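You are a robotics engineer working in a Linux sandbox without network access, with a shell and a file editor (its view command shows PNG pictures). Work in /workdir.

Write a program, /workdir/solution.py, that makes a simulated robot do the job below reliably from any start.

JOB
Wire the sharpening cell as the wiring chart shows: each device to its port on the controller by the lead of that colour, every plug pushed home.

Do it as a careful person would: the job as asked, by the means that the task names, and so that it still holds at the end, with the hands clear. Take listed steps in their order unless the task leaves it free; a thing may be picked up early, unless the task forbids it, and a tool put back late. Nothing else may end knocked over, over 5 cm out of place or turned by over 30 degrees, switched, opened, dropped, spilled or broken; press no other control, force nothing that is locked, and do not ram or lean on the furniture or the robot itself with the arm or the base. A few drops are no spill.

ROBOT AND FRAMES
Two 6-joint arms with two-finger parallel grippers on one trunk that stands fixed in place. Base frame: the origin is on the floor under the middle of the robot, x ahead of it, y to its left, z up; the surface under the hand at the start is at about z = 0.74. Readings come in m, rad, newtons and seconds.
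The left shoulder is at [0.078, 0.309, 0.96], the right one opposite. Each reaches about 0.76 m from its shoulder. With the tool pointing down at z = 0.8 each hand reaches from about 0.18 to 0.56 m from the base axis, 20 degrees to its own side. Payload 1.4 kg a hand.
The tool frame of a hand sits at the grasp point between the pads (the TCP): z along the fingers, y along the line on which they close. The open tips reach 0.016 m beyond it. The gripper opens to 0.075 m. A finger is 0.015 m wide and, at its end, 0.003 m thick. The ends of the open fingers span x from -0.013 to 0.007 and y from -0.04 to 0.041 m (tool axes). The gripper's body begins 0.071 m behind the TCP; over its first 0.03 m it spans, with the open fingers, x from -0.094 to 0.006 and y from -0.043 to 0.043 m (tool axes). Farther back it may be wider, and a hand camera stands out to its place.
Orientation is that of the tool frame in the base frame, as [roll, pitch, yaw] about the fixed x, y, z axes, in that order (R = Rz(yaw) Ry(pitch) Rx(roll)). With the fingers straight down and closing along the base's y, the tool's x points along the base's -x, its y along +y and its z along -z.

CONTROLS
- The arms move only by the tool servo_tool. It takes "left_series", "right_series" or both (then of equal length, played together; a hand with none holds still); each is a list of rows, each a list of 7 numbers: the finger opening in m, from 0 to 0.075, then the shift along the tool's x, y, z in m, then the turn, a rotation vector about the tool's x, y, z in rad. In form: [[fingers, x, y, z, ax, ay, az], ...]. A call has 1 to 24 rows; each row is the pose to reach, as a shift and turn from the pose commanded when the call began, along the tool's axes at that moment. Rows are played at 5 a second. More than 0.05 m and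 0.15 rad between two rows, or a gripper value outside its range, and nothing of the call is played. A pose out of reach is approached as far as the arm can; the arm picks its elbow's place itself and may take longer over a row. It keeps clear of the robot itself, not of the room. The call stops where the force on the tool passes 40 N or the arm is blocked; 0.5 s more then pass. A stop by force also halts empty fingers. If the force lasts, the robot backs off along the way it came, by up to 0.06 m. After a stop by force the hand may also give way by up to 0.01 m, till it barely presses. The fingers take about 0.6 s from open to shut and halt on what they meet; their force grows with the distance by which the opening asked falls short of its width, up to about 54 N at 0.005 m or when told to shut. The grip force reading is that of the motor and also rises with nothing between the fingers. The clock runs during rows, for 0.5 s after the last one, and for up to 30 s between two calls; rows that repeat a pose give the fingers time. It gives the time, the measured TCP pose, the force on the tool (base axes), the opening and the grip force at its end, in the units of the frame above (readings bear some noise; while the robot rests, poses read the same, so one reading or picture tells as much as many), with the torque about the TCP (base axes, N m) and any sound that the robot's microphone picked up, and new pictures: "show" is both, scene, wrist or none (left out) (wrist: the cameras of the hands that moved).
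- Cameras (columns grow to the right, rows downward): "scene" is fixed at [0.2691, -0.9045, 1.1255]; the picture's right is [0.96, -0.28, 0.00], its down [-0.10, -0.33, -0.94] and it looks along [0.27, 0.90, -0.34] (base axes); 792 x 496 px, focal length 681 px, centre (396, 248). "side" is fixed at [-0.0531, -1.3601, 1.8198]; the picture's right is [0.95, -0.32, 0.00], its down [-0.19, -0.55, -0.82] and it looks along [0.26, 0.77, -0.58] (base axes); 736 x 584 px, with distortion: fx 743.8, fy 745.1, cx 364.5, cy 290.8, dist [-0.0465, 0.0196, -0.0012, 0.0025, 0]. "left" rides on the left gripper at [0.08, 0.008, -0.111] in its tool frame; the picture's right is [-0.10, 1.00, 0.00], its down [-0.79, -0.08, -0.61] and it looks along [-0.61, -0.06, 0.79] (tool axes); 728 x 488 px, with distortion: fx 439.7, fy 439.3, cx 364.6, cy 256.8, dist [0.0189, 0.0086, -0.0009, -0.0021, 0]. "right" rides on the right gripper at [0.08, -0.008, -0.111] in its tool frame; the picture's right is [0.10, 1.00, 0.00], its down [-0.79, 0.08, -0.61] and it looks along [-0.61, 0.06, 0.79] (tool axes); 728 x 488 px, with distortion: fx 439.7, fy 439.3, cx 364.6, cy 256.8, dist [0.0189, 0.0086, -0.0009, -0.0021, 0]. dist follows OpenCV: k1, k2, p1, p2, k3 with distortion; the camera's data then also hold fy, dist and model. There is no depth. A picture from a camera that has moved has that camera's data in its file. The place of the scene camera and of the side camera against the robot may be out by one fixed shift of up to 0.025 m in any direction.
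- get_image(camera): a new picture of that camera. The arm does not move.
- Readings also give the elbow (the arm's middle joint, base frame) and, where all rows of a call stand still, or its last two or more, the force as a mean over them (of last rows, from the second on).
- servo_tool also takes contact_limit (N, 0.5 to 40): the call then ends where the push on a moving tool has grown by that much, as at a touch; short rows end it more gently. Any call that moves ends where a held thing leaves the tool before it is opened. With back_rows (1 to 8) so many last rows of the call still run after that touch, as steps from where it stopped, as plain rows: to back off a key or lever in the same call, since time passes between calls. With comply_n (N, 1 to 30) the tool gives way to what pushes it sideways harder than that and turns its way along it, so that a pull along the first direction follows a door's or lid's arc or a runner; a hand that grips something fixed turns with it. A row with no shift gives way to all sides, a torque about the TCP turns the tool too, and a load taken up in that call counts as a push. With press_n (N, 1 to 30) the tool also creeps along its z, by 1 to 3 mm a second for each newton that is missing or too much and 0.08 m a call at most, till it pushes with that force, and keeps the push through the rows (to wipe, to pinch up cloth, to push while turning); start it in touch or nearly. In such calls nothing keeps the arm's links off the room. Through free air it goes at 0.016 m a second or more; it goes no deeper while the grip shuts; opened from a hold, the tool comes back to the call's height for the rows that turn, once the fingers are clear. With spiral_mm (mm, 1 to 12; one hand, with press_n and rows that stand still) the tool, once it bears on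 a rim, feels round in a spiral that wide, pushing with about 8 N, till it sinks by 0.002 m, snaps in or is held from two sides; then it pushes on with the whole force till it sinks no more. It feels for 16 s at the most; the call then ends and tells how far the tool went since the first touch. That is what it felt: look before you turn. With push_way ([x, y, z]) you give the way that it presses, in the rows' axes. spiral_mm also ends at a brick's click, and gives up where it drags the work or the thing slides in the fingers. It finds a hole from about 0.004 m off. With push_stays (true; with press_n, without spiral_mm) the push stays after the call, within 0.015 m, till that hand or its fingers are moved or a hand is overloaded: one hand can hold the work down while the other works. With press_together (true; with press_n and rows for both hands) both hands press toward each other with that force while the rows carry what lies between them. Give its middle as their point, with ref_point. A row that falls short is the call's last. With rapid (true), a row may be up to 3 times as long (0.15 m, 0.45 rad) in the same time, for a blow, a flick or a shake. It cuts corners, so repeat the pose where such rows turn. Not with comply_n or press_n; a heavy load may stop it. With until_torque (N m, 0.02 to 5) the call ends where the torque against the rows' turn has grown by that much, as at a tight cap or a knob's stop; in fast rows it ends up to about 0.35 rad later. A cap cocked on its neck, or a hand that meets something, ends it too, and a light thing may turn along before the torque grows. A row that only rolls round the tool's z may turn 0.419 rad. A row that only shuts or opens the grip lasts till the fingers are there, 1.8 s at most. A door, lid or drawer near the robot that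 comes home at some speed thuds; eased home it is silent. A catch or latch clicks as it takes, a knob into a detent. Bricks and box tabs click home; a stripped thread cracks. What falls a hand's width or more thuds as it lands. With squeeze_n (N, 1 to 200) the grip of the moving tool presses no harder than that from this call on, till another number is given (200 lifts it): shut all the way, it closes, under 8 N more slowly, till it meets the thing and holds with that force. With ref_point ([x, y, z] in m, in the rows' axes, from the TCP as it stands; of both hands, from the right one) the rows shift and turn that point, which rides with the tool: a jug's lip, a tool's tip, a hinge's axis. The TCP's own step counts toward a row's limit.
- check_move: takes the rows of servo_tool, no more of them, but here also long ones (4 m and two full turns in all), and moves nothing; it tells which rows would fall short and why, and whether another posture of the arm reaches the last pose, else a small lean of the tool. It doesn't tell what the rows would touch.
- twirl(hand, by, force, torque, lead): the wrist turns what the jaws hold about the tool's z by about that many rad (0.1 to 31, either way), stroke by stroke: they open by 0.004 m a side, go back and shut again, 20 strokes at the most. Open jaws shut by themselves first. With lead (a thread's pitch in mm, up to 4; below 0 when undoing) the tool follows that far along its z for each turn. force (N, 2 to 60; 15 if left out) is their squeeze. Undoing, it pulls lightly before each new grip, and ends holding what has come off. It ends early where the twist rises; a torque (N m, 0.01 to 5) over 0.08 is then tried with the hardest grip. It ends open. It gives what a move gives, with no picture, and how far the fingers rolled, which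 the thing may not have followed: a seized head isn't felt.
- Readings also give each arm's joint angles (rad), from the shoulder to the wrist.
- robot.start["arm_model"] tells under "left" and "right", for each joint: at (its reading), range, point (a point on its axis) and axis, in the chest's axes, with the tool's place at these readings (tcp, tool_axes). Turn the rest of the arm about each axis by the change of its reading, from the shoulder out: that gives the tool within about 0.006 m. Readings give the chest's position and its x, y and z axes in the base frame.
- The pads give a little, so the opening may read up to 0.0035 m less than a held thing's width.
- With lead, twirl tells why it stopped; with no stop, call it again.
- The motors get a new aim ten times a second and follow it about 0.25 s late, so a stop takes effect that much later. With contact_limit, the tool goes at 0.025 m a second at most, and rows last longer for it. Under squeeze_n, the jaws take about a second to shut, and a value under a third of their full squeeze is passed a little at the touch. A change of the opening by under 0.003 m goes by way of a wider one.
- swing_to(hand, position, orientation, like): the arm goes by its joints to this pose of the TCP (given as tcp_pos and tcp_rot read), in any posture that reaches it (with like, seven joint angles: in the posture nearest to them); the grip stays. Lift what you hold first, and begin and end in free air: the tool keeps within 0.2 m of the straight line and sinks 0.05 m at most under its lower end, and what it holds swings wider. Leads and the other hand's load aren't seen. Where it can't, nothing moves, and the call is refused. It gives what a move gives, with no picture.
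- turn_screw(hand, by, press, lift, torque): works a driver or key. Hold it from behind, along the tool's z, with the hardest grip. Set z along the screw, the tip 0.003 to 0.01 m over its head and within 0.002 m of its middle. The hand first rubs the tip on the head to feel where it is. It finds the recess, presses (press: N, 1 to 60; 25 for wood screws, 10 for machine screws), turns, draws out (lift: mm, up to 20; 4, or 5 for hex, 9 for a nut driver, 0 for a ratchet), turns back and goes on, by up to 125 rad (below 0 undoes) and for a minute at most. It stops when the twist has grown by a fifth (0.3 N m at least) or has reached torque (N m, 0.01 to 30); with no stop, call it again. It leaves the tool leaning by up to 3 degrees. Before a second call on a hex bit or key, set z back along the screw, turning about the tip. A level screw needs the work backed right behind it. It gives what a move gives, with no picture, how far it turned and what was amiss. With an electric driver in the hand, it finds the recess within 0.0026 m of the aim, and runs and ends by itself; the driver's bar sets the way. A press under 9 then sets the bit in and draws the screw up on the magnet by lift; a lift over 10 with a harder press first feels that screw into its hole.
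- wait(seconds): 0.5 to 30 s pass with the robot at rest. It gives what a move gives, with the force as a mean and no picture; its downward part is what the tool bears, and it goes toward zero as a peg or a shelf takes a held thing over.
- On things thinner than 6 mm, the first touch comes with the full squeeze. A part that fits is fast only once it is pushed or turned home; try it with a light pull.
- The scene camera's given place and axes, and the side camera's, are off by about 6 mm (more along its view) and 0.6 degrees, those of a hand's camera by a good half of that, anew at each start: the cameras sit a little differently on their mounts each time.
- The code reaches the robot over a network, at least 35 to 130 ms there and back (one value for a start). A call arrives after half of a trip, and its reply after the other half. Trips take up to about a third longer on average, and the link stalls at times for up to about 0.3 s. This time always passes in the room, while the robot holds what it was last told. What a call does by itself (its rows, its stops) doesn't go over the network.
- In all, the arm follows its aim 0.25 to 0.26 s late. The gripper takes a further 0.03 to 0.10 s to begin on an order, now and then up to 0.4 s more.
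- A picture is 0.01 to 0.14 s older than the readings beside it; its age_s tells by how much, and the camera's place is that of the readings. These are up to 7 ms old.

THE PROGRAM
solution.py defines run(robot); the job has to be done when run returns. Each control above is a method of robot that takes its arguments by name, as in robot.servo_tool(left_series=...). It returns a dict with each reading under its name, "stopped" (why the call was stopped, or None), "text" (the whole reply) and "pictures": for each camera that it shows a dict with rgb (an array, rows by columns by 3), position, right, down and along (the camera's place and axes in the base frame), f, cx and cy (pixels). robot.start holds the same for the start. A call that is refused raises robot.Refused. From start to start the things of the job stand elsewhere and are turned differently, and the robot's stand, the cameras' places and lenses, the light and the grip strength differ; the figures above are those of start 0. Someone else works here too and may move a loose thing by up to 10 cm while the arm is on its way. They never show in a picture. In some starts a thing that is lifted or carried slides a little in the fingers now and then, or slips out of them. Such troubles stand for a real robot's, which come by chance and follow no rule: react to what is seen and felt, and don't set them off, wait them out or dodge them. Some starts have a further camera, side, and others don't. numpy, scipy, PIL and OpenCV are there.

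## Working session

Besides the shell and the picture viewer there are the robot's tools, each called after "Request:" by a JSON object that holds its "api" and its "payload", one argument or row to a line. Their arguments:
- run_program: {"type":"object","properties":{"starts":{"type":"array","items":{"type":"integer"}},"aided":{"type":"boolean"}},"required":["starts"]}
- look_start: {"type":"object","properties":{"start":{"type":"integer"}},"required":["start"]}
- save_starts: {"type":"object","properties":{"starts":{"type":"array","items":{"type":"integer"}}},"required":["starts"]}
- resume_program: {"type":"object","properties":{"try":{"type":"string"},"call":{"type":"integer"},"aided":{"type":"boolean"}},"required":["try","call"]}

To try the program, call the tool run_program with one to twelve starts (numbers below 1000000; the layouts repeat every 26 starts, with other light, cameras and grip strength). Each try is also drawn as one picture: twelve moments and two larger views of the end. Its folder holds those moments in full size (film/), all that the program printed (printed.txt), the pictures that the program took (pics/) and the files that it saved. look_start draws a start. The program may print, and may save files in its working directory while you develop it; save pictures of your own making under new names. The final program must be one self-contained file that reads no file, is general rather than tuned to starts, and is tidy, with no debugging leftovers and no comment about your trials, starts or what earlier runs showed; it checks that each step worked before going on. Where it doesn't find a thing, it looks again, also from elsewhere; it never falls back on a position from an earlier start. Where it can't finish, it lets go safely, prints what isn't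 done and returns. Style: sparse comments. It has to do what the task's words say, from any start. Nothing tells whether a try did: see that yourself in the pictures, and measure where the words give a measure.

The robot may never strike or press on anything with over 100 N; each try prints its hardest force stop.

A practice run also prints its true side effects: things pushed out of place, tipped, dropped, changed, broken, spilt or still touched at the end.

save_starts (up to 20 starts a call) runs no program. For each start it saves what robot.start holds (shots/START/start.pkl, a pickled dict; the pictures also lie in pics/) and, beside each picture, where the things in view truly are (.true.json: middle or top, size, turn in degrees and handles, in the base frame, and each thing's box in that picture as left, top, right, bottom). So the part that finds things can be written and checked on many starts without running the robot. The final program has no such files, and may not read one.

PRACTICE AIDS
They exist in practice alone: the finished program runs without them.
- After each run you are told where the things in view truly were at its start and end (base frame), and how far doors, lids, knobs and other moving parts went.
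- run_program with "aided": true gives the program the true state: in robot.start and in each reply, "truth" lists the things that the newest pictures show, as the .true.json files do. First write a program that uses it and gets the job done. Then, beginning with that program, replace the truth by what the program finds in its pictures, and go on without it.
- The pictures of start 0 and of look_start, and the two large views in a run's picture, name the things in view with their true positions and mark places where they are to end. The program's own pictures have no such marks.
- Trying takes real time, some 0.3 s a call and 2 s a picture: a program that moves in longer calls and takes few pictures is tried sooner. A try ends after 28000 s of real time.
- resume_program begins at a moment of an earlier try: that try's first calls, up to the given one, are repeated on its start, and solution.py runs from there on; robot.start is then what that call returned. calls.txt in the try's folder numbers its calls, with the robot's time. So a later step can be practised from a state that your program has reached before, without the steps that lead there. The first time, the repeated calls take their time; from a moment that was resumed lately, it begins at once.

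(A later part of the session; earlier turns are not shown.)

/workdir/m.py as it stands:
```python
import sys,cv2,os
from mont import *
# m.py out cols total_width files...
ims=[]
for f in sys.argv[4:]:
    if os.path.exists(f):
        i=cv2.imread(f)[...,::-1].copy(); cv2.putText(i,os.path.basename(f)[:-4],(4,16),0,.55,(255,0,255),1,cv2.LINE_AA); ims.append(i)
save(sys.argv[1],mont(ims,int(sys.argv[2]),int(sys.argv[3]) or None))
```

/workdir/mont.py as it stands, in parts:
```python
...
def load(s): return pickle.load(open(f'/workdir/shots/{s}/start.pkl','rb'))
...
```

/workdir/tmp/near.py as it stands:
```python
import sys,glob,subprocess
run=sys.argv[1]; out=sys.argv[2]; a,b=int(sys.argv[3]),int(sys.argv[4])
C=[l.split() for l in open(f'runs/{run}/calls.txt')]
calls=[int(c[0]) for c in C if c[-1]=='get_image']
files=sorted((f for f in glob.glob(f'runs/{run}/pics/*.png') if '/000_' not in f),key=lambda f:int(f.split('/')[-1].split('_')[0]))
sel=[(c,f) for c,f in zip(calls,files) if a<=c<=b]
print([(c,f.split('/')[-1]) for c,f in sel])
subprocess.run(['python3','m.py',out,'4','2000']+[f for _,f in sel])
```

```bash
cd /workdir && grep -n -B6 -A3 swing_to runs/046_start1048/calls.txt | cut -c1-80 | head -70; echo; for d in runs/04[56]_*; do echo -n "$(basename $d): $(wc -l < $d/calls.txt) calls, swing $(grep -c swing_to $d/calls.txt), t=$(tail -1 $d/calls.txt | awk '{print $2}'); "; cat $d/printed.txt | head -3| tr '\n' ' '; echo; done
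```

```text
377-377 525.0 s get_image
378-378 526.8 s servo_tool
379-379 528.5 s servo_tool
380-380 532.3 s servo_tool
381-381 534.3 s servo_tool
382-382 538.7 s servo_tool
383:383 539.5 s swing_to
384:384 540.3 s swing_to
385-385 541.9 s servo_tool
386-386 542.0 s get_image
387-387 545.9 s servo_tool
--
437-437 602.4 s servo_tool
438-438 604.2 s servo_tool
439-439 606.0 s servo_tool
440-440 608.4 s servo_tool
441-441 612.2 s servo_tool
442-442 613.8 s servo_tool
443:443 614.6 s swing_to
444:444 615.4 s swing_to
445-445 617.8 s servo_tool
446-446 621.6 s servo_tool
447-447 625.5 s servo_tool
--
1013-1013 1403.9 s servo_tool
1014-1014 1404.9 s servo_tool
1015-1015 1406.1 s servo_tool
1016-1016 1407.3 s servo_tool
1017-1017 1408.3 s servo_tool
1018-1018 1409.3 s servo_tool
1019:1019 1410.2 s swing_to
1020:1020 1411.0 s swing_to
1021-1021 1412.6 s servo_tool
1022-1022 1413.5 s servo_tool
1023-1023 1414.6 s servo_tool

045_start1037: 848 calls, swing 0, t=1154.8; All four leads are plugged in. 
045_start1038: 1271 calls, swing 0, t=1828.5; All four leads are plugged in. 
045_start1039: 906 calls, swing 0, t=1226.3; All four leads are plugged in. 
045_start1040: 949 calls, swing 0, t=1360.2; All four leads are plugged in. 
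045_start1041: 933 calls, swing 0, t=1272.0; All four leads are plugged in. 
045_start1042: 821 calls, swing 0, t=1146.3; All four leads are plugged in. 
045_start1043: 1155 calls, swing 2, t=1591.8; All four leads are plugged in. 
045_start1044: 816 calls, swing 0, t=1101.5; All four leads are plugged in. 
045_start1045: 787 calls, swing 2, t=1072.7; All four leads are plugged in. 
045_start1046: 913 calls, swing 0, t=1342.2; All four leads are plugged in. 
045_start1047: 878 calls, swing 0, t=1208.7; All four leads are plugged in. 
045_start1056: 960 calls, swing 0, t=1300.2; All four leads are plugged in. 
046_start1048: 1048 calls, swing 6, t=1457.5; All four leads are plugged in. 
046_start1049: 955 calls, swing 4, t=1321.1; All four leads are plugged in. 
046_start1050: 902 calls, swing 0, t=1263.4; All four leads are plugged in. 
046_start1051: 874 calls, swing 0, t=1262.0; All four leads are plugged in. 
046_start1052: 974 calls, swing 0, t=1313.7; All four leads are plugged in. 
046_start1053: 895 calls, swing 0, t=1235.6; All four leads are plugged in. 
046_start1054: 935 calls, swing 0, t=1292.5; All four leads are plugged in. 
046_start1055: 1043 calls, swing 0, t=1506.9; All four leads are plugged in. 
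046_start1057: 1083 calls, swing 0, t=1538.0; All four leads are plugged in. 
046_start1058: 848 calls, swing 0, t=1191.4; All four leads are plugged in. 
046_start1059: 815 calls, swing 0, t=1097.0; All four leads are plugged in. 
046_start1060: 1162 calls, swing 0, t=1743.0; All four leads are plugged in. 
```

```bash
cd /workdir && grep -h -E "^ *[0-9]+ +! " runs/04[234]_*/log.txt | grep -v -E "heard|None \{" | cut -c1-220 | head -30; echo; grep -h -E "SETBACK|RETAKE|ATTEMPT" runs/04[234]_*/log.txt | sed -E 's/^ *[0-9]+ //; s/(red|blue|green|yellow)/C/g; s/(left|right)/H/g' | cut -c1-120| sort | uniq -c | sort -rn
```

```text
 348    ! servo_tool stopped in row 3 (left hand): the arm was blocked; the commanded pose is now the measured one {}
  84    ! servo_tool stopped in row 5 (right hand): the force on the tool passed its limit at 40 N (the readings are from after the stop); the commanded pose is now the measured one {}
 438    ! servo_tool stopped in row 13 (right hand): the arm was blocked (forearm on something outside); the commanded pose is now the measured one {}
 456    ! servo_tool stopped in row 3 (left hand): the arm was blocked; the commanded pose is now the measured one {}
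1086    ! servo_tool stopped in row 3 (left hand): the arm was blocked; the commanded pose is now the measured one {}

     28 SETBACK C the C plug lies badly for the hands 
     23 RETAKE the fingers caught more than the C plug
     20 ATTEMPT failed the fingers did not catch the cable 
     16 RETAKE the hands did not meet to pass the C plug
     12 ATTEMPT failed something holds the C plug back 
     11 SETBACK C the C plug is no longer where it was 
      9 SETBACK C the hands cannot pass the C plug 
      9 SETBACK C the C plug is not between the fingers 
      9 SETBACK C the C cable is out of reach 
      6 ATTEMPT failed the C plug did not go into sensor 
      4 SETBACK C the C plug does not go into sensor 
      3 SETBACK C the H arm cannot reach a pose 
      3 SETBACK C the C plug is out of reach 
      3 SETBACK C another cable is caught with the C plug 
      2 SETBACK C the fingers do not get down to the C plug 
      2 SETBACK C the C plug is not seen in the fingers 
      2 ATTEMPT failed the C plug is held badly for its socket 
      2 ATTEMPT failed the C plug did not go into camera 
      1 RETAKE the other hand does not make out the C plug
      1 RETAKE the H arm was stopped on its way
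      1 RETAKE the C plug is not seen in the fingers
      1 RETAKE the C plug is not between the fingers
      1 RETAKE the C plug has shifted in the fingers
      1 ATTEMPT failed the H arm was stopped on its way 
      1 ATTEMPT failed the C plug did not go into CAM 
      1 ATTEMPT failed the C plug did not go into 2 
```

```bash
cd /workdir && grep -l -E "stopped in row" runs/04[234]_*/log.txt; for f in $(grep -l -E "stopped in row" runs/04[234]_*/log.txt); do echo "== $f"; grep -B9 -A4 "stopped in row" $f | cut -c1-230; done
```

```text
runs/042_start1008/log.txt
runs/042_start1009/log.txt
runs/042_start1011/log.txt
runs/042_start1012/log.txt
runs/043_start1020/log.txt
== runs/042_start1008/log.txt
 317 in hand left [phi 40.1 psi 95 s -5.1 off -0.4 y 0.0] -> [phi 40.1 psi 90 s -4.3 off 0.5 y -0.2] 0.91 0.0124 
 317 insert green lamp left 2.09 q2 1.25
 320 in hand left [phi 40.1 psi 90 s -4.3 off 0.5 y -0.2] -> [phi 40.1 psi 90 s -4.3 off 0.5 y -0.2] 0.85 0.0124 
 320 hole True 2 (-0.024 -0.197)
 325 lower -0.5,0.4,5.3 1.6,0.8,4.4 0.5,-0.2,4.1 0.5,-0.3,3.9 0.3,-0.4,3.8 load (0.000 0.000 0.000 0.000 0.000 0.000) 
 326 in hand left [phi 40.1 psi 90 s -4.3 off 0.5 y -0.2] -> [phi 40.1 psi 90 s -4.3 off 0.6 y -0.1] 0.85 0.0124 
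 326 hole True 2 (2.1 1.5)
 343 lower 0.2,0.2,1.5 4.1,3.1,-0.4 0.1,-0.1,-0.8 -3.4,-3.8,-1.7 -1.4,-2.8,-1.8 -1.6,-2.7,-2.1 -1.6,-2.7,-2.2 -1.6,-2.7,-2.2 -1.4,-2.6,-2.2 -1.3,-2.5,-2.2 -0.3,-1.9,-2.3 load (0.000 0.000 0.000 0.000 0.000 0.000) 
 343 landed (-0.3 -1.9 0.0) away (0.848 -0.531 -0.000)
 348    ! servo_tool stopped in row 3 (left hand): the arm was blocked; the commanded pose is now the measured one {}
 352 push 4:-3.5 8:-5.2 11:-6.6 14:-8.3 relaxed -1.04 False 
 372 lower -0.3,0.1,2.4 2.7,1.9,1.0 -0.4,-0.4,0.8 0.2,0.5,-0.5 0.0,0.4,-0.7 -0.1,0.3,-1.9 0.2,0.4,-1.9 -0.1,-1.8,-2.0 0.9,-2.5,-2.6 1.0,-2.9,-2.1 2.5,-3.2,-3.1 2.4,-3.5,-3.1 2.3,-3.5,-3.2 2.1,-3.6,-3.3 2.1,-3.6,-3.3 2.1,-3.6,-3.3 
 372 landed (2.0 -2.0 0.0) away (0.848 -0.531 -0.000)
 375    ! servo_tool None {'heard': 'snap'}
== runs/042_start1009/log.txt
  54 meet left 4.05 (0.464 0.024 0.892) (-0.441 0.813 -0.381) [phi 20.0 psi -90 s -7.5 off 0.0 y 0.0] q2 1.81 1.31
  57 in hand left [phi 112.6 psi -180 s 11.9 off 0.3 y 0.3] -> [phi 112.6 psi 180 s 11.9 off 0.4 y -0.1] 0.71 0.0118 
  63 take (-2.3 -2.9 -2.8) 6.63 0.58 0 
  71 take (1.4 -2.2 0.1) 1.07 0.48 0 
  75 at (0.871 0.041 0.917) giver moved 0.99 load (0.0 0.0 0.0 2.6 0.0 0.8)
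  76 squeeze 10 0.50
  77 squeeze 200 -0.90
  82 in hand right [phi 20.2 psi -90 s -8.7 off -0.5 y 0.0] -> [phi 20.3 psi -90 s -8.9 off -0.3 y 0.3] 0.92 0.012 
  82 insert green 2 right 1.06 q2 1.16
  84    ! servo_tool stopped in row 5 (right hand): the force on the tool passed its limit at 40 N (the readings are from after the stop); the commanded pose is now the measured one {}
  86 ATTEMPT failed the right arm was stopped on its way 
  88 in hand right [phi 20.3 psi -90 s -8.9 off -0.3 y 0.3] -> [phi 20.3 psi -90 s -8.7 off -0.2 y 0.3] 0.92 0.012 
  88 insert green 2 right 2.01 q2 1.43
  90 in hand right [phi 20.3 psi -90 s -8.7 off -0.2 y 0.3] -> [phi 20.3 psi -90 s -8.6 off -0.3 y 0.3] 0.85 0.0121 
== runs/042_start1011/log.txt
 431 in hand left [phi 116.3 psi 180 s 11.4 off 1.9 y 0.5] -> [phi 116.3 psi 180 s 11.4 off 1.9 y 0.5] 0.86 0.0152 
 431 meet left 6.44 (0.537 0.141 0.874) (0.078 0.908 -0.412) [phi 15.0 psi -90 s -5.0 off -0.0 y 0.0] q2 1.63 1.28
 433 in hand: slid? -0.06601 [phi 116.3 psi -180 s 15.0 off -4.6 y -0.6] True
 433 in hand left [phi 116.3 psi 180 s 11.4 off 1.9 y 0.5] -> [phi 81.3 psi -180 s 21.6 off -5.0 y 0.2] 0.30 0.0152 
 433 RETAKE the blue plug has shifted in the fingers
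 434 in hand left [phi 81.3 psi -180 s 21.6 off -5.0 y 0.2] -> [phi 81.3 psi -180 s 22.4 off -5.7 y 0.2] 0.82 0.0152 
 434 meet left 15.69 (0.558 0.195 0.919) (0.521 0.840 -0.152) [phi 10.0 psi 90 s -7.0 off -0.0 y 0.0] q2 1.20 1.44
 436 in hand: slid? -0.14 [phi 81.3 psi 180 s 3.6 off 6.2 y 1.3] True
 436 in hand left [phi 81.3 psi -180 s 22.4 off -5.7 y 0.2] -> [phi 115.7 psi -180 s 17.0 off 5.2 y 0.1] 0.55 0.0152 
 438    ! servo_tool stopped in row 13 (right hand): the arm was blocked (forearm on something outside); the commanded pose is now the measured one {}
 440 RETAKE the right arm was stopped on its way
 445 in hand left [phi 115.7 psi -180 s 17.0 off 5.2 y 0.1] -> [phi 115.7 psi 180 s 17.0 off 5.1 y 0.1] 0.87 0.0152 
 445 SETBACK blue the hands cannot pass the blue plug 
 445 lay down (0.501 0.021 0.762) -0.11
== runs/042_start1012/log.txt
 415 in hand left [phi 38.7 psi 90 s -6.1 off -0.2 y 0.0] -> [phi 38.6 psi 90 s -5.7 off 0.2 y -0.3] 0.92 0.0123 
 415 insert green lamp left 2.41 q2 1.15
 418 in hand left [phi 38.6 psi 90 s -5.7 off 0.2 y -0.3] -> [phi 38.6 psi 90 s -5.7 off 0.2 y -0.3] 0.84 0.0122 
 418 hole True 2 (3.1 -1.8)
 429 lower -0.7,0.4,4.1 0.7,-1.3,4.8 0.2,-0.5,1.0 0.3,-0.5,0.9 0.2,-0.5,0.8 0.4,-0.3,-0.1 0.4,-0.3,-0.1 0.4,-0.7,-0.1 0.4,-0.6,-0.2 load (0.000 0.000 0.000 0.000 0.000 0.000) 
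 430 in hand left [phi 38.6 psi 90 s -5.7 off 0.2 y -0.3] -> [phi 38.6 psi 90 s -5.6 off 0.2 y -0.3] 0.83 0.0122 
 430 hole True 2 (-0.567 0.070)
 452 lower 0.2,0.1,4.5 -0.2,-0.0,4.1 -0.2,-0.2,3.7 -0.2,-0.4,3.6 0.6,-1.0,2.8 0.8,-0.8,2.7 0.8,-1.0,2.5 1.0,-1.2,2.3 0.9,-1.2,2.2 0.9,-1.4,1.9 -0.0,0.0,1.1 -0.0,0.3,0.8 0.6,-1.1,1.6 1.5,-2.0,1.4 0.9,-1.6,0.1 1.3,-2.0,0.4 1.2,-1.8,
 452 landed (1.2 -1.8 0.0) away (0.740 -0.673 -0.000)
 456    ! servo_tool stopped in row 3 (left hand): the arm was blocked; the commanded pose is now the measured one {}
 460 push 4:-1.0 8:-2.0 11:-2.8 relaxed 1.02 False 
 478 lower -0.0,-0.4,2.9 -0.3,0.1,2.5 -0.8,0.8,0.3 -0.7,0.8,0.2 0.3,-0.6,-0.3 0.5,-1.0,-0.9 0.6,-1.1,-1.0 0.6,-1.1,-1.2 -0.1,-1.5,-2.0 0.0,-1.5,-2.2 0.2,-1.6,-2.3 0.3,-1.6,-2.8 0.6,-1.7,-2.3 0.4,-1.9,-2.7 0.4,-1.8,-2.5 0.5,-1.8,-2
 478 landed (-0.094 -0.037 0.000) away (0.740 -0.673 -0.000)
 481    ! servo_tool None {'heard': 'snap'}
== runs/043_start1020/log.txt
1053 in hand left [phi 40.7 psi 0 s -6.1 off 0.2 y 0.0] -> [phi 40.6 psi 0 s -6.5 off 1.1 y -0.1] 0.91 0.012 
1053 insert green lamp left 4.73 q2 0.98
1056 in hand left [phi 40.6 psi 0 s -6.5 off 1.1 y -0.1] -> [phi 40.6 psi 0 s -6.5 off 1.1 y -0.0] 0.91 0.012 
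1056 hole True 1 (-7.4 -0.0)
1065 lower 0.9,0.9,3.0 -0.5,-0.0,1.5 -0.0,-0.7,1.0 0.1,-0.9,0.9 0.1,-1.0,0.8 0.3,-1.3,1.5 0.3,-1.3,1.1 0.3,-1.3,0.9 load (0.000 0.000 0.000 0.000 0.000 0.000) 
1066 in hand left [phi 40.6 psi 0 s -6.5 off 1.1 y -0.0] -> [phi 40.7 psi -0 s -6.5 off 1.1 y -0.0] 0.92 0.012 
1066 hole True 1 (-6.6 -0.7)
1082 lower 0.3,0.1,2.6 -0.3,-0.3,2.2 0.0,-0.1,2.0 0.0,0.0,1.8 -0.5,-0.4,1.0 -0.6,0.1,0.4 0.2,-0.7,0.5 0.4,-1.1,0.5 0.5,-1.3,0.6 0.6,-1.3,0.5 0.5,-1.4,0.4 0.5,-1.4,0.4 load (0.000 0.000 0.000 0.000 0.000 0.000) 
1082 landed (0.5 -1.4 0.0) away (0.270 -0.963 -0.000)
1086    ! servo_tool stopped in row 3 (left hand): the arm was blocked; the commanded pose is now the measured one {}
1090 push 4:-1.2 8:-3.0 11:-4.7 relaxed 1.51 False 
1103 lower -0.6,1.7,2.8 -1.0,1.5,0.5 0.1,-0.2,-0.0 0.2,-0.5,-0.5 0.3,-0.5,-0.5 0.2,-0.4,-0.6 0.3,-0.7,-0.7 load (0.000 0.000 0.000 0.000 0.000 0.000) 
1103 landed (0.013 0.675 0.000) away (0.270 -0.963 -0.000)
1106    ! servo_tool None {'heard': 'snap'}
```

```bash
cd /workdir && python3 tmp/near.py 046_start1048 tmp/o1.png 330 460
```

```text
[(332, '375_left.png'), (339, '382_left.png'), (344, '388_left.png'), (348, '392_right.png'), (350, '394_right.png'), (358, '403_right.png'), (361, '406_right.png'), (377, '422_right.png'), (386, '432_right.png'), (389, '435_right.png'), (409, '456_right.png'), (451, '500_left.png'), (453, '502_left.png'), (455, '504_left.png'), (457, '506_left.png'), (459, '508_left.png')]
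```

View /workdir/tmp/o1.png

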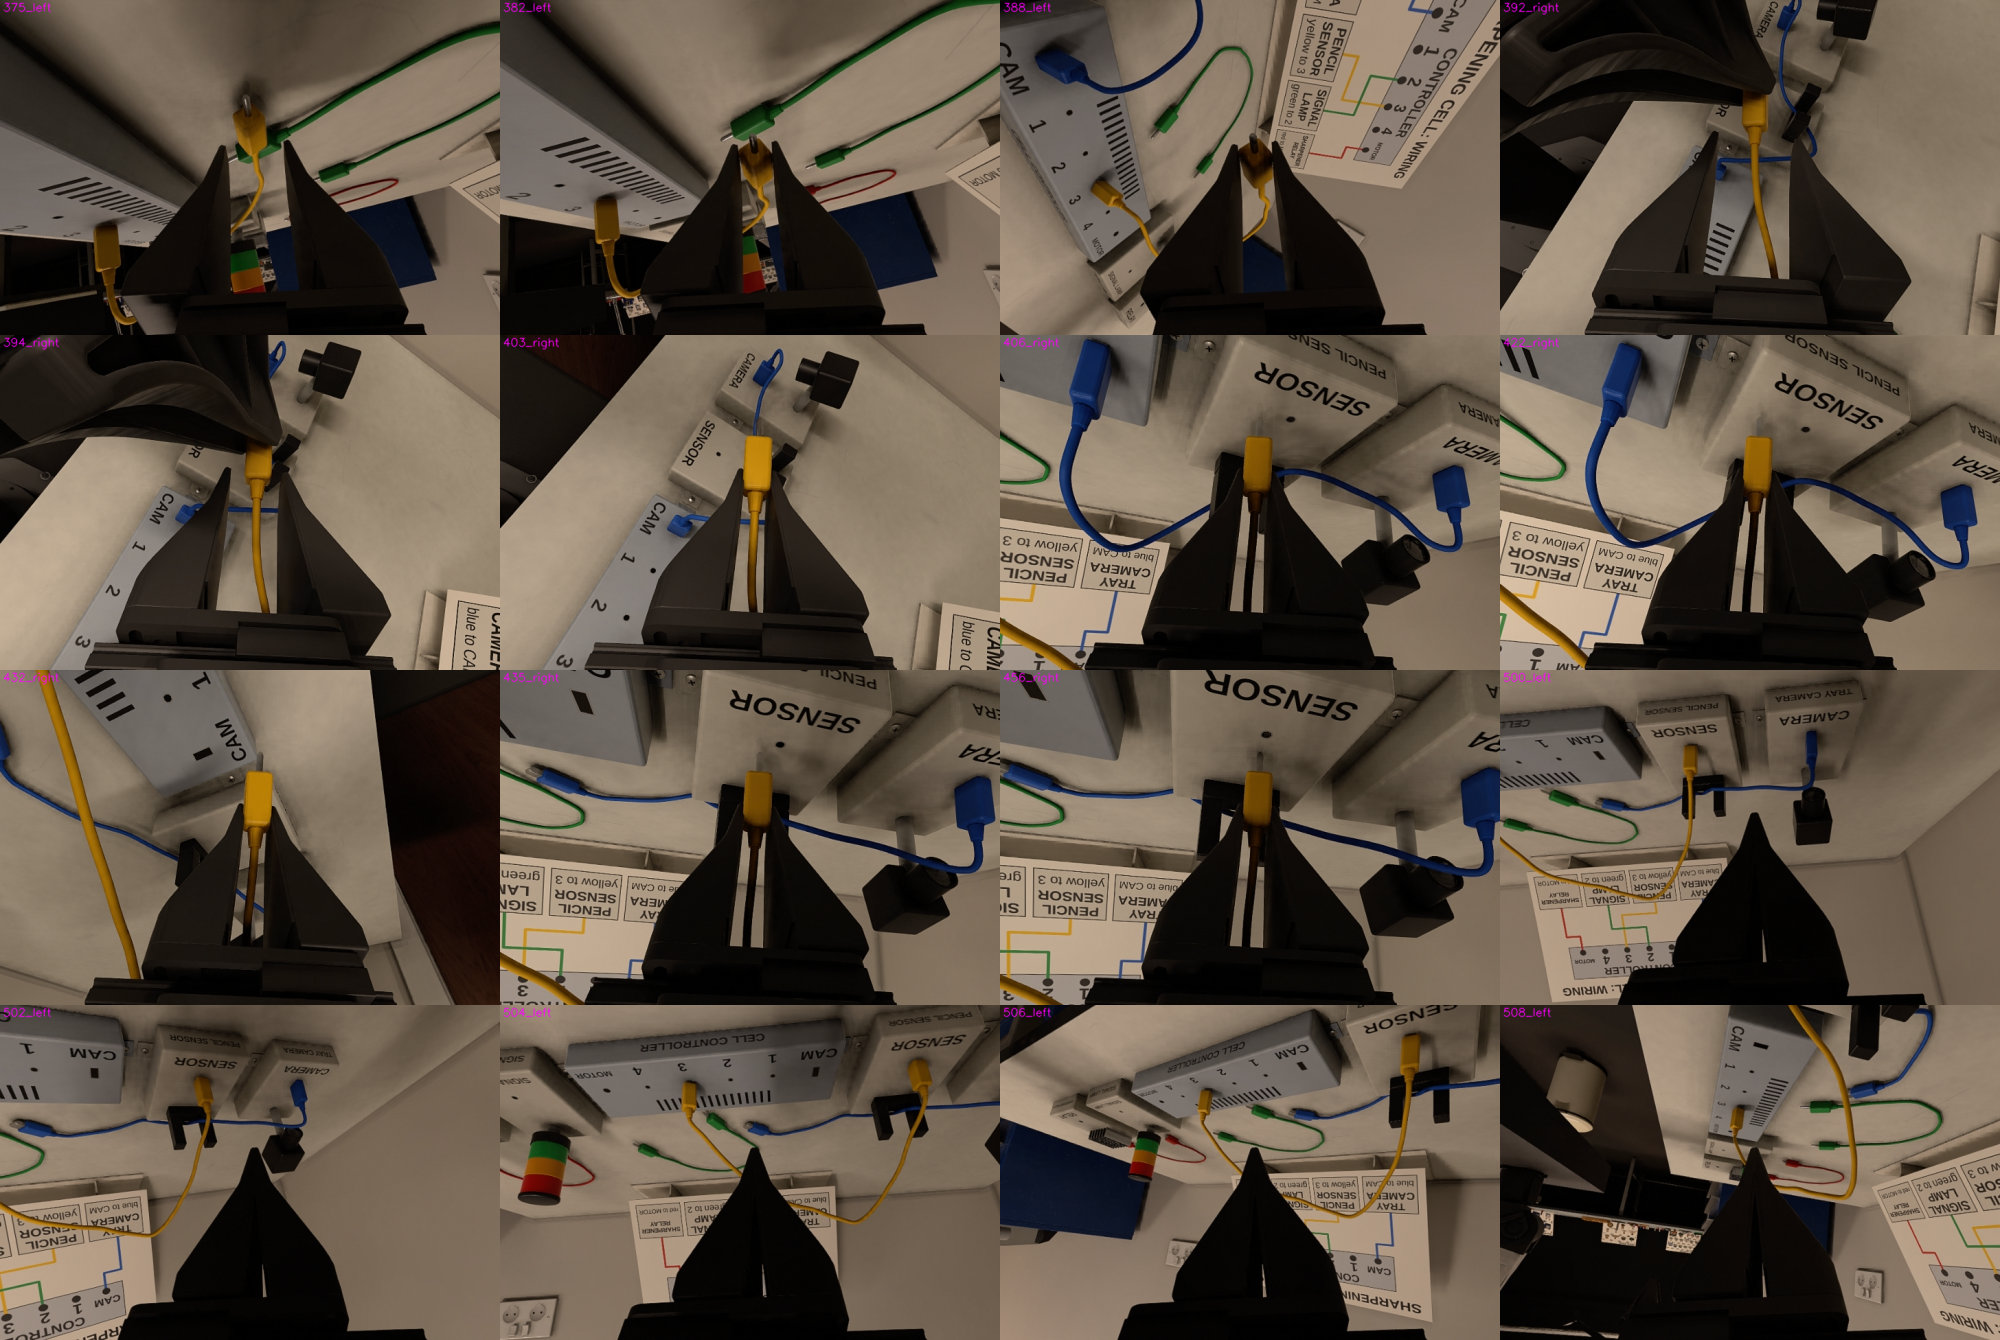

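```bash
cd /workdir && ls runs | awk -F_ '{print $1}' | uniq -c | tail -15 | tr '\n' ';'; echo; grep -h "  UP" runs/03[5-9]_*/log.txt runs/04[01]_*/log.txt | awk '{print $3,$5,$7}' | sort | uniq -c | sort -k2,2 -k3,3n -k4,4n | awk '{printf "%s:%s/t%s x%s  ", $2,$3,$4,$1} END{print ""}'; f=$(ls shots/*/pics/*.true.json | head -1); python3 - <<E
import json
T=json.load(open("$f"))
T=T['things'] if isinstance(T,dict) else T
for t in T:
    if 'plug' in t['name']: print(t); break
E
grep -h END runs/044_*/log.txt | cut -c1-200
```

```text
      1 032;      1 033;     12 034;      2 035;      1 036;     12 037;      1 038;     12 039;     12 040;     12 041;     12 042;     12 043;     12 044;     12 045;     12 046;
b:0/t0 x4  b:0/t1 x32  b:0/t2 x20  b:0/t3 x14  b:0/t4 x4  b:0/t5 x1  b:0/t11 x1  b:1/t0 x2  b:1/t1 x6  b:1/t2 x1  b:1/t3 x2  b:1/t4 x2  b:1/t5 x3  b:1/t6 x3  b:1/t7 x3  b:1/t8 x1  b:1/t10 x1  b:1/t11 x1  b:2/t0 x1  b:2/t1 x2  b:2/t2 x1  b:2/t3 x1  b:2/t4 x1  b:2/t7 x2  b:2/t11 x1  b:2/t14 x1  b:3/t1 x2  b:3/t2 x2  b:3/t3 x1  b:3/t4 x2  b:4/t0 x4  b:4/t1 x14  b:4/t2 x9  b:4/t3 x9  b:4/t4 x4  b:4/t5 x1  b:4/t6 x1  b:4/t7 x2  b:4/t10 x1  b:4/t11 x1  g:-1/t0 x7  g:0/t0 x12  g:0/t1 x32  g:0/t2 x21  g:0/t3 x7  g:0/t4 x4  g:0/t5 x3  g:0/t10 x1  g:1/t1 x3  g:1/t2 x3  g:1/t3 x3  g:1/t4 x1  g:1/t7 x2  g:1/t9 x2  g:1/t12 x1  g:2/t2 x3  g:2/t4 x1  g:2/t7 x1  g:2/t8 x2  g:2/t10 x1  g:3/t0 x1  g:3/t1 x1  g:3/t2 x3  g:3/t3 x2  g:3/t4 x2  g:3/t5 x2  g:3/t8 x1  g:3/t9 x2  g:4/t0 x9  g:4/t1 x27  g:4/t2 x11  g:4/t3 x5  g:4/t4 x2  g:4/t5 x2  g:4/t6 x1  g:4/t8 x3  g:4/t9 x4  g:5/t0 x6  g:5/t1 x6  g:5/t2 x11  g:5/t3 x3  g:5/t4 x4  g:5/t5 x3  g:5/t6 x1  g:5/t8 x1  g:5/t9 x9  g:5/t10 x2  g:6/t0 x11  g:6/t1 x18  g:6/t2 x14  g:6/t3 x5  g:6/t4 x3  g:6/t5 x1  g:6/t7 x1  g:6/t9 x6  g:6/t10 x3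  g:6/t12 x1  g:6/t14 x1  r:0/t0 x17  r:0/t1 x31  r:0/t2 x21  r:0/t3 x4  r:0/t4 x4  r:0/t5 x2  r:1/t2 x3  r:1/t9 x1  r:1/t11 x2  r:2/t0 x1  r:2/t1 x2  r:2/t2 x3  r:2/t3 x1  r:2/t4 x1  r:2/t5 x2  r:2/t6 x1  r:3/t2 x5  r:3/t4 x2  r:3/t7 x1  r:4/t0 x17  r:4/t1 x23  r:4/t2 x20  r:4/t3 x5  r:4/t4 x4  r:4/t5 x1  r:4/t11 x1  y:-1/t0 x3  y:0/t0 x4  y:0/t1 x34  y:0/t2 x23  y:0/t3 x9  y:0/t4 x2  y:1/t1 x2  y:1/t4 x1  y:2/t2 x2  y:3/t1 x3  y:3/t2 x1  y:3/t3 x3  y:4/t0 x1  y:4/t1 x27  y:4/t2 x18  y:4/t3 x4  y:4/t4 x2  y:5/t1 x11  y:5/t2 x3  y:5/t3 x7  y:5/t5 x1  y:6/t0 x2  y:6/t1 x24  y:6/t2 x14  y:6/t3 x3  
{'name': 'blue plug', 'centre': [0.493, 0.282, 0.745], 'size': [0.017, 0.01, 0.046], 'yaw': -73.0, 'tilt': 90, 'foot_top_z': [0.74, 0.75], 'box': [260, 290, 271, 317]}
 920 END {'servo_tool': 1764.4, 'cpu': 95, 'sim': 1371.1, 'wall': 2162, 'get_image': 261.2}
 834 END {'servo_tool': 1674.6, 'cpu': 95, 'sim': 1248.8, 'wall': 2034, 'get_image': 220.3}
 969 END {'servo_tool': 1836.5, 'cpu': 104, 'sim': 1459.2, 'wall': 2224, 'get_image': 228.6}
 972 END {'servo_tool': 1837.9, 'cpu': 129, 'sim': 1481.4, 'wall': 2256, 'get_image': 244.1}
 900 END {'servo_tool': 1836.4, 'cpu': 95, 'sim': 1350.0, 'wall': 2191, 'get_image': 216.3}
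  57 END {'servo_tool': 50.7, 'cpu': 23, 'sim': 124.1, 'wall': 139, 'get_image': 28.3}
1282 END {'servo_tool': 2203.1, 'cpu': 158, 'sim': 1927.0, 'wall': 2688, 'get_image': 268.1}
 972 END {'servo_tool': 1832.2, 'cpu': 104, 'sim': 1390.5, 'wall': 2176, 'get_image': 198.9}
 860 END {'servo_tool': 1805.9, 'cpu': 95, 'sim': 1283.2, 'wall': 2171, 'get_image': 221.3}
 850 END {'servo_tool': 1654.6, 'cpu': 93, 'sim': 1268.7, 'wall': 2003, 'get_image': 208.9}
1388 END {'servo_tool': 2481.2, 'cpu': 132, 'sim': 2056.7, 'wall': 2893, 'get_image': 230.1}
 873 END {'servo_tool': 1740.2, 'cpu': 98, 'sim': 1285.7, 'wall': 2096, 'get_image': 210.3}
```

```bash
cd /workdir && grep -n "def seat_gap" -A62 src/g_find.py
```

```text
235:def seat_gap(view, socket, room):
236-    """How high a picture shows a plug above its socket, and the weight of that: none if it is not upright there."""
237-    seat, hole = room.plugged[socket], by_label(view, socket, room)
238-    spread = 0.0006 if hole is not None else 0.0022
239-    hole = room.cal.socket(socket) if hole is None else hole
240-    home = shifted(seated(room.cal, socket, *seat), hole - room.cal.socket(socket))
241-    P, agree, disagree = fit_plug([view], seat.colour, home, [0.004, 0.004, 0.001, 0.12, 0.12, 0.3])
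242-    ray = unit(apply(P, EZ * PLUGS[seat.colour][0][2]) - view.T[:3, 3])
243-    height, _, miss = np.linalg.solve(np.c_[EZ, -ray, unit(np.cross(EZ, ray))], view.T[:3, 3] - hole)
244-    say('stands', socket, 'height', height * 1e3, 'miss', miss * 1e3, 'slant', np.arccos(-ray[2]) / DEG, 'tilt', np.arccos(-P[2, 2]) / DEG, agree, disagree, truthof(view, P, seat.colour))  #D
245-    upright = agree - 0.6 * disagree > 0.45 and -P[2, 2] > np.cos(11 * DEG) and abs(miss) < 0.004 and height > -0.005
246-    return height, upright / (spread + 0.002 * disagree) ** 2
247-
248-
249-def is_home(readings, last):
250-    """Whether heights with their weights put a plug down on its box; the last look decides a doubt in its favour."""
251-    heights, weights = np.transpose(readings)
252-    if not weights.any():
253-        return False
254-    spread = weights.sum() ** -0.5
255-    return np.average(heights, weights=weights) < (0.0012 + spread if last else 0.0022 - 2.5 * spread)
256-
257-
258-def clutter(plug, colour, points):
259-    """For many sets of points near a loose plug: the share at which the pictures show a cable or another plug."""
260-    local = apply(inv(plug.pose), points.reshape(-1, 3))
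261-    maybe, seen = np.ones(len(local)), np.zeros(len(local))
262-    for view, C in plug.sights:
263-        uv = view.pixels(apply(C, local))
264-        hidden = np.maximum(sample(silhouette(view, colour, C, 0.0008), uv), ~view.inside(uv))
265-        filled = sample(view.vivid.astype(np.float32), uv) * (1 - hidden)
266-        maybe, seen = maybe * np.maximum(filled, hidden), np.maximum(seen, filled)
267-    return (maybe * seen).reshape(points.shape[:-1]).mean(-1)
268-
269-
270-def overlain(plug, colours, points):
271-    """For many sets of points near a loose plug: the share at which the pictures show a lead of one of some colours."""
272-    local, hits = apply(inv(plug.pose), points), np.zeros(points.shape[:-1])
273-    for colour in colours:
274-        hits += np.prod([sample(cv2.dilate(view.tint(colour), disc(5)), view.pixels(apply(C, local)))
275-                         for view, C in plug.sights], axis=0)
276-    return hits.mean(-1)
277-
278-
279-def in_jaws(view, colour, room):
280-    """Whether a picture of a held plug shows another lead's cable at the fingertips."""
281-    x, way, z = grid((0.006,), (-1, 1), (0.018, -0.02))
282-    corners = np.vstack([apply(inv(view.mount), np.c_[x, way * (0.0115 - 0.25 * z), z]),
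283-                         apply(view.fitted, CORNERS * PLUGS[colour][0])])
284-    jaws, count = hull_mask(view, corners), 0
285-    for other in room.laid(colour):
286-        mask = cv2.morphologyEx((view.tint(other) > 0.5).astype(np.uint8), cv2.MORPH_OPEN, disc(7))
287-        count += (jaws & thinner(mask, 19)).sum()
288-    if count: say('in jaws', count)  #D
289-    return count > 150
290-
291-
292-def on_chart(cal, across, up):
293-    return apply(cal.row, np.multiply.outer(across, EY) + np.multiply.outer(up, CHART_UP) + [CHART_FOOT, 0, TABLE])
294-
295-
296-def port_dots(grey):
297-    """The first and last of the six dots in a row that a flattened picture of the chart shows, or None."""
```

```bash
cd /workdir && cat > tmp/ups.py <<'E'
import glob,re,collections
for f in sorted(glob.glob('runs/03[79]_*/log.txt')+glob.glob('runs/04[01]_*/log.txt')):
    H=collections.defaultdict(list); pops=[]
    for l in open(f):
        w=l.split()
        if len(w)>5 and w[1]=='UP': H[(w[2],round(float(w[3]),2))].append((int(w[0]),int(w[4]),w[6]))
        if 'pop' in l and 'heard' in l: pops.append(int(w[0]))
    for k,h in H.items():
        i=next((i for i,x in enumerate(h) if x[1]<=1),None)
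        if i is None: continue
        if any(x[1]>=1 for x in h[i:]): print(f[5:-8],k,' '.join('%d:%d/t%s'%x for x in h[i:]),'pops',pops)
E
python3 tmp/ups.py | cut -c1-260
```

```text
039_start38 ('r', -0.24) 670:0/t2 758:1/t9 pops []
039_start39 ('g', -0.18) 366:1/t3 367:0/t3 pops [989, 1211]
039_start39 ('b', 0.12) 516:1/t0 517:0/t0 591:1/t7 603:2/t7 1134:1/t5 pops [989, 1211]
039_start39 ('r', -0.09) 739:0/t5 893:3/t4 1292:2/t1 1293:0/t1 pops [989, 1211]
039_start41 ('b', 0.29) 163:1/t7 pops [722]
039_start41 ('r', -0.14) 585:0/t2 911:4/t2 912:0/t2 pops [722]
039_start41 ('r', -0.35) 770:1/t11 pops [722]
039_start42 ('r', -0.09) 894:1/t2 895:0/t2 pops []
039_start43 ('b', 0.03) 110:0/t3 116:2/t14 1003:4/t2 1004:0/t2 pops [969]
039_start44 ('b', 0.29) 1499:1/t1 1500:0/t1 pops []
039_start45 ('b', 0.07) 112:1/t5 pops [801]
039_start45 ('b', 0.29) 219:0/t4 454:1/t3 pops [801]
039_start45 ('r', -0.14) 648:0/t5 652:2/t4 753:3/t4 797:2/t6 855:0/t1 pops [801]
039_start47 ('b', 0.34) 597:1/t4 pops []
039_start61 ('b', 0.29) 597:1/t1 598:0/t1 pops []
040_start48 ('g', 0.04) 111:1/t2 112:0/t2 pops [897, 937, 1171]
040_start48 ('g', -0.18) 208:1/t4 209:0/t4 pops [897, 937, 1171]
040_start48 ('b', 0.12) 478:1/t11 567:2/t7 936:1/t6 999:4/t4 1000:1/t4 pops [897, 937, 1171]
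040_start49 ('b', 0.24) 614:0/t2 1081:4/t5 1082:0/t5 pops [840, 923, 1010, 1137]
040_start49 ('r', -0.4) 787:0/t1 869:4/t2 870:0/t2 951:4/t4 952:0/t4 1162:2/t2 1163:0/t2 pops [840, 923, 1010, 1137]
040_start50 ('b', 0.12) 679:1/t2 680:0/t2 pops [1122]
040_start50 ('b', 0.34) 791:0/t1 1191:1/t1 1192:0/t1 pops [1122]
040_start51 ('b', 0.34) 297:1/t0 298:0/t0 pops []
040_start53 ('g', -0.01) 104:0/t3 262:1/t9 269:2/t2 1081:4/t1 1082:0/t1 1166:1/t2 1297:2/t8 1469:4/t1 1470:0/t1 pops [275, 1054, 1303, 1595, 1727]
040_start53 ('g', -0.23) 180:0/t0 182:-1/t0 183:0/t0 226:1/t7 263:2/t8 269:3/t9 271:4/t8 1565:6/t0 1567:4/t0 1568:0/t1 pops [275, 1054, 1303, 1595, 1727]
040_start53 ('b', 0.07) 704:0/t1 840:1/t5 pops [275, 1054, 1303, 1595, 1727]
040_start53 ('b', 0.29) 1004:0/t1 1817:4/t1 1818:0/t1 pops [275, 1054, 1303, 1595, 1727]
040_start54 ('y', 0.22) 186:0/t1 1541:5/t5 1542:4/t4 1543:1/t4 1544:0/t4 pops [1340, 1509, 1585, 1768]
040_start54 ('b', 0.34) 1109:0/t1 1723:4/t1 1724:0/t1 1843:4/t0 1844:0/t0 pops [1340, 1509, 1585, 1768]
040_start65 ('b', 0.12) 454:1/t8 pops [1058]
040_start65 ('b', 0.34) 733:1/t1 734:0/t1 pops [1058]
040_start65 ('r', -0.09) 807:0/t3 905:3/t7 1087:4/t1 1088:0/t1 pops [1058]
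040_start67 ('b', 0.07) 105:1/t6 896:4/t3 897:0/t3 pops [665, 855, 938, 1066, 1366, 1678]
040_start67 ('b', 0.29) 210:1/t3 211:0/t3 pops [665, 855, 938, 1066, 1366, 1678]
040_start67 ('y', 0.17) 378:1/t1 379:0/t2 pops [665, 855, 938, 1066, 1366, 1678]
040_start67 ('g', -0.01) 448:0/t1 659:1/t9 1140:5/t5 1142:3/t5 1143:0/t5 1565:2/t10 1567:3/t8 1719:5/t3 1720:3/t3 1721:0/t4 pops [665, 855, 938, 1066, 1366, 1678]
040_start67 ('g', -0.23) 536:0/t4 587:1/t7 660:2/t7 pops [665, 855, 938, 1066, 1366, 1678]
040_start68 ('b', 0.34) 598:0/t1 872:3/t2 873:0/t2 pops [833]
040_start72 ('g', 0.04) 270:0/t2 343:1/t3 982:0/t10 986:1/t12 1053:6/t3 1054:4/t3 1055:0/t3 pops [1025, 1102, 1176, 1356, 1431, 1591, 1785]
040_start72 ('g', -0.18) 402:0/t2 1101:-1/t0 1132:6/t2 1133:5/t2 1134:3/t2 1135:0/t2 pops [1025, 1102, 1176, 1356, 1431, 1591, 1785]
040_start72 ('b', 0.12) 518:0/t2 1786:1/t6 pops [1025, 1102, 1176, 1356, 1431, 1591, 1785]
040_start72 ('b', 0.34) 611:0/t1 1308:1/t1 1309:0/t1 1687:4/t2 1688:0/t2 2009:4/t10 2010:1/t10 pops [1025, 1102, 1176, 1356, 1431, 1591, 1785]
040_start72 ('r', -0.09) 688:0/t0 1458:4/t1 1459:0/t1 pops [1025, 1102, 1176, 1356, 1431, 1591, 1785]
040_start72 ('r', -0.3) 890:0/t2 1551:4/t2 1552:0/t2 pops [1025, 1102, 1176, 1356, 1431, 1591, 1785]
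041_start105 ('b', 0.29) 950:1/t1 951:0/t1 pops []
041_start119 ('g', -0.23) 574:1/t2 575:0/t2 pops []
041_start78 ('y', -0.1) 281:1/t1 282:0/t1 pops []
041_start79 ('g', -0.23) 248:1/t1 249:0/t1 pops []
041_start80 ('r', -0.09) 672:1/t2 676:2/t5 871:4/t2 872:0/t2 pops [828]
041_start83 ('g', -0.23) 894:1/t1 pops []
041_start85 ('g', -0.23) 1341:1/t1 1342:0/t1 pops [1805, 1950, 2052]
041_start85 ('b', 0.07) 1423:1/t7 1908:2/t1 1909:0/t1 pops [1805, 1950, 2052]
041_start85 ('r', -0.14) 1988:1/t2 1991:3/t2 2182:4/t2 2183:0/t2 pops [1805, 1950, 2052]
041_start86 ('r', -0.14) 667:0/t1 793:1/t11 815:2/t3 915:4/t0 916:0/t0 pops [880]
```

```bash
cd /workdir && for f in $(grep -l "something holds" runs/04[1-4]_*/log.txt); do echo "== $f"; grep -E "plan |meet |insert |something holds|SETBACK|DONE|pop|did not go" $f | grep -B4 -A3 "something holds" | cut -c1-170; done
```

```text
== runs/041_start86/log.txt
 738 plan red relay 14.96 (0.547 -0.108 0.748) (0.327 -0.945 0.000) right rear
 750 meet right 1.68 (0.417 -0.178 0.939) (-0.930 -0.366 -0.038) [phi -120.0 psi -90 s 11.5 off -0.0 y 0.0] q2 1.27 1.74
 771 meet left 4.01 (0.421 -0.045 0.949) (0.308 0.933 -0.188) [phi 15.0 psi 180 s -5.5 off -0.0 y 0.0] q2 1.23 2.49
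 791 insert red relay right 0.20 q2 2.12
 812 ATTEMPT failed something holds the red plug back 
 814 insert red relay right 0.43 q2 2.05
 847 DONE red relay 
 869 plan red MOTOR 0.56 (0.392 -0.139 0.788) (-0.021 0.051 -0.998) right rear
== runs/042_start1009/log.txt
  39 plan green 2 2.02 (0.583 0.088 0.747) (-0.997 0.071 0.000) left front
  54 meet left 4.05 (0.464 0.024 0.892) (-0.441 0.813 -0.381) [phi 20.0 psi -90 s -7.5 off 0.0 y 0.0] q2 1.81 1.31
  82 insert green 2 right 1.06 q2 1.16
  88 insert green 2 right 2.01 q2 1.43
 108 ATTEMPT failed something holds the green plug back 
 110 insert green 2 right 2.87 q2 0.98
 139 DONE green 2 (0.860 -0.510 -0.010)
 153 SETBACK green the green plug lies badly for the hands 
--
 457 RETAKE the hands did not meet to pass the yellow plug
 462 meet right 4.94 (0.485 0.109 0.952) (0.828 -0.342 -0.444) [phi 35.0 psi -90 s -5.5 off 0.0 y 0.0] q2 1.23 2.54
 479 meet right 5.29 (0.323 0.002 0.935) (0.763 -0.542 -0.354) [phi 30.0 psi 180 s -5.5 off 0.0 y 0.0] q2 1.42 2.77
 506 insert yellow sensor left 0.43 q2 2.36
 531 ATTEMPT failed something holds the yellow plug back 
 533 insert yellow sensor left 0.68 q2 2.13
 549 ATTEMPT failed something holds the yellow plug back 
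 551 insert yellow sensor left 1.41 q2 2.22
 568 ATTEMPT failed something holds the yellow plug back 
 570 SETBACK yellow the yellow plug does not go into sensor 
 588 plan yellow sensor 14.31 (0.539 0.100 0.747) (0.409 -0.913 0.000) left rear
 607 meet left 2.53 (0.442 0.139 0.927) (0.461 -0.809 0.365) [phi -135.0 psi -90 s 11.5 off -0.0 y 0.0] q2 1.40 1.58
 626 meet right 5.10 (0.381 -0.019 0.946) (0.151 -0.986 -0.067) [phi 15.0 psi 0 s -5.5 off -0.0 y 0.0] q2 1.73 2.46
 647 insert yellow sensor left 1.22 q2 2.01
 663 ATTEMPT failed something holds the yellow plug back 
 665 insert yellow sensor left 1.52 q2 1.93
 681 ATTEMPT failed something holds the yellow plug back 
 683 insert yellow sensor left 2.07 q2 2.01
 699 ATTEMPT failed something holds the yellow plug back 
 701 SETBACK yellow the yellow plug does not go into sensor 
 715 plan yellow sensor 13.33 (0.558 0.004 0.747) (-0.454 -0.891 0.000) right front
 732 meet right 4.52 (0.387 0.093 0.940) (-0.351 -0.761 -0.546) [phi 10.0 psi 90 s -5.5 off 0.0 y 0.0] q2 2.03 1.45
--
 935 meet right 7.30 (0.366 0.120 0.918) (-0.171 -0.913 -0.370) [phi 10.0 psi 90 s -5.5 off 0.0 y 0.0] q2 2.32 1.91
 961 insert yellow sensor left 1.76 q2 1.91
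1045 ATTEMPT failed the yellow plug did not go into sensor 
1047 insert yellow sensor left 2.92 q2 1.88
1070 ATTEMPT failed something holds the yellow plug back 
1072 insert yellow sensor left 2.95 q2 1.89
1097 ATTEMPT failed something holds the yellow plug back 
1098    ! servo_tool None {'heard': 'pop'}
1099 SETBACK yellow the yellow plug does not go into sensor 
1144 plan yellow 3 3.75 (0.504 0.100 0.747) (-0.166 -0.986 0.000) left front
== runs/043_start1015/log.txt
 128 plan green lamp 14.42 (0.531 -0.066 0.750) (0.606 0.779 -0.158) right rear
 144 meet right 1.92 (0.413 -0.087 0.950) (0.583 0.643 0.496) [phi -135.0 psi 90 s 11.5 off -0.0 y 0.0] q2 1.54 1.28
 162 meet left 4.80 (0.420 -0.063 0.984) (-0.090 0.996 -0.023) [phi 25.0 psi 180 s -7.5 off 0.0 y 0.0] q2 2.46 1.82
 180 insert green lamp right 1.95 q2 2.28
 198 ATTEMPT failed something holds the green plug back 
 200 insert green lamp right 3.05 q2 2.28
 217 ATTEMPT failed something holds the green plug back 
 219 insert green lamp right 4.03 q2 2.13
 252 DONE green lamp 
 261 plan red MOTOR 5.24 (0.557 -0.279 0.747) (-0.997 -0.074 0.000) right front
== runs/043_start1019/log.txt
 662 DONE green 2 (0.655 -0.756 0.002)
 673 plan green lamp 14.04 (0.470 -0.044 0.750) (0.068 -0.986 0.154) left front
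 694 meet left 4.79 (0.378 -0.091 0.953) (0.812 -0.579 0.075) [phi 30.0 psi 90 s -5.5 off 0.0 y 0.0] q2 1.32 2.25
 718 insert green lamp right 2.94 q2 2.47
 734 ATTEMPT failed something holds the green plug back 
 736 insert green lamp right 3.03 q2 2.53
 779 DONE green lamp 
```

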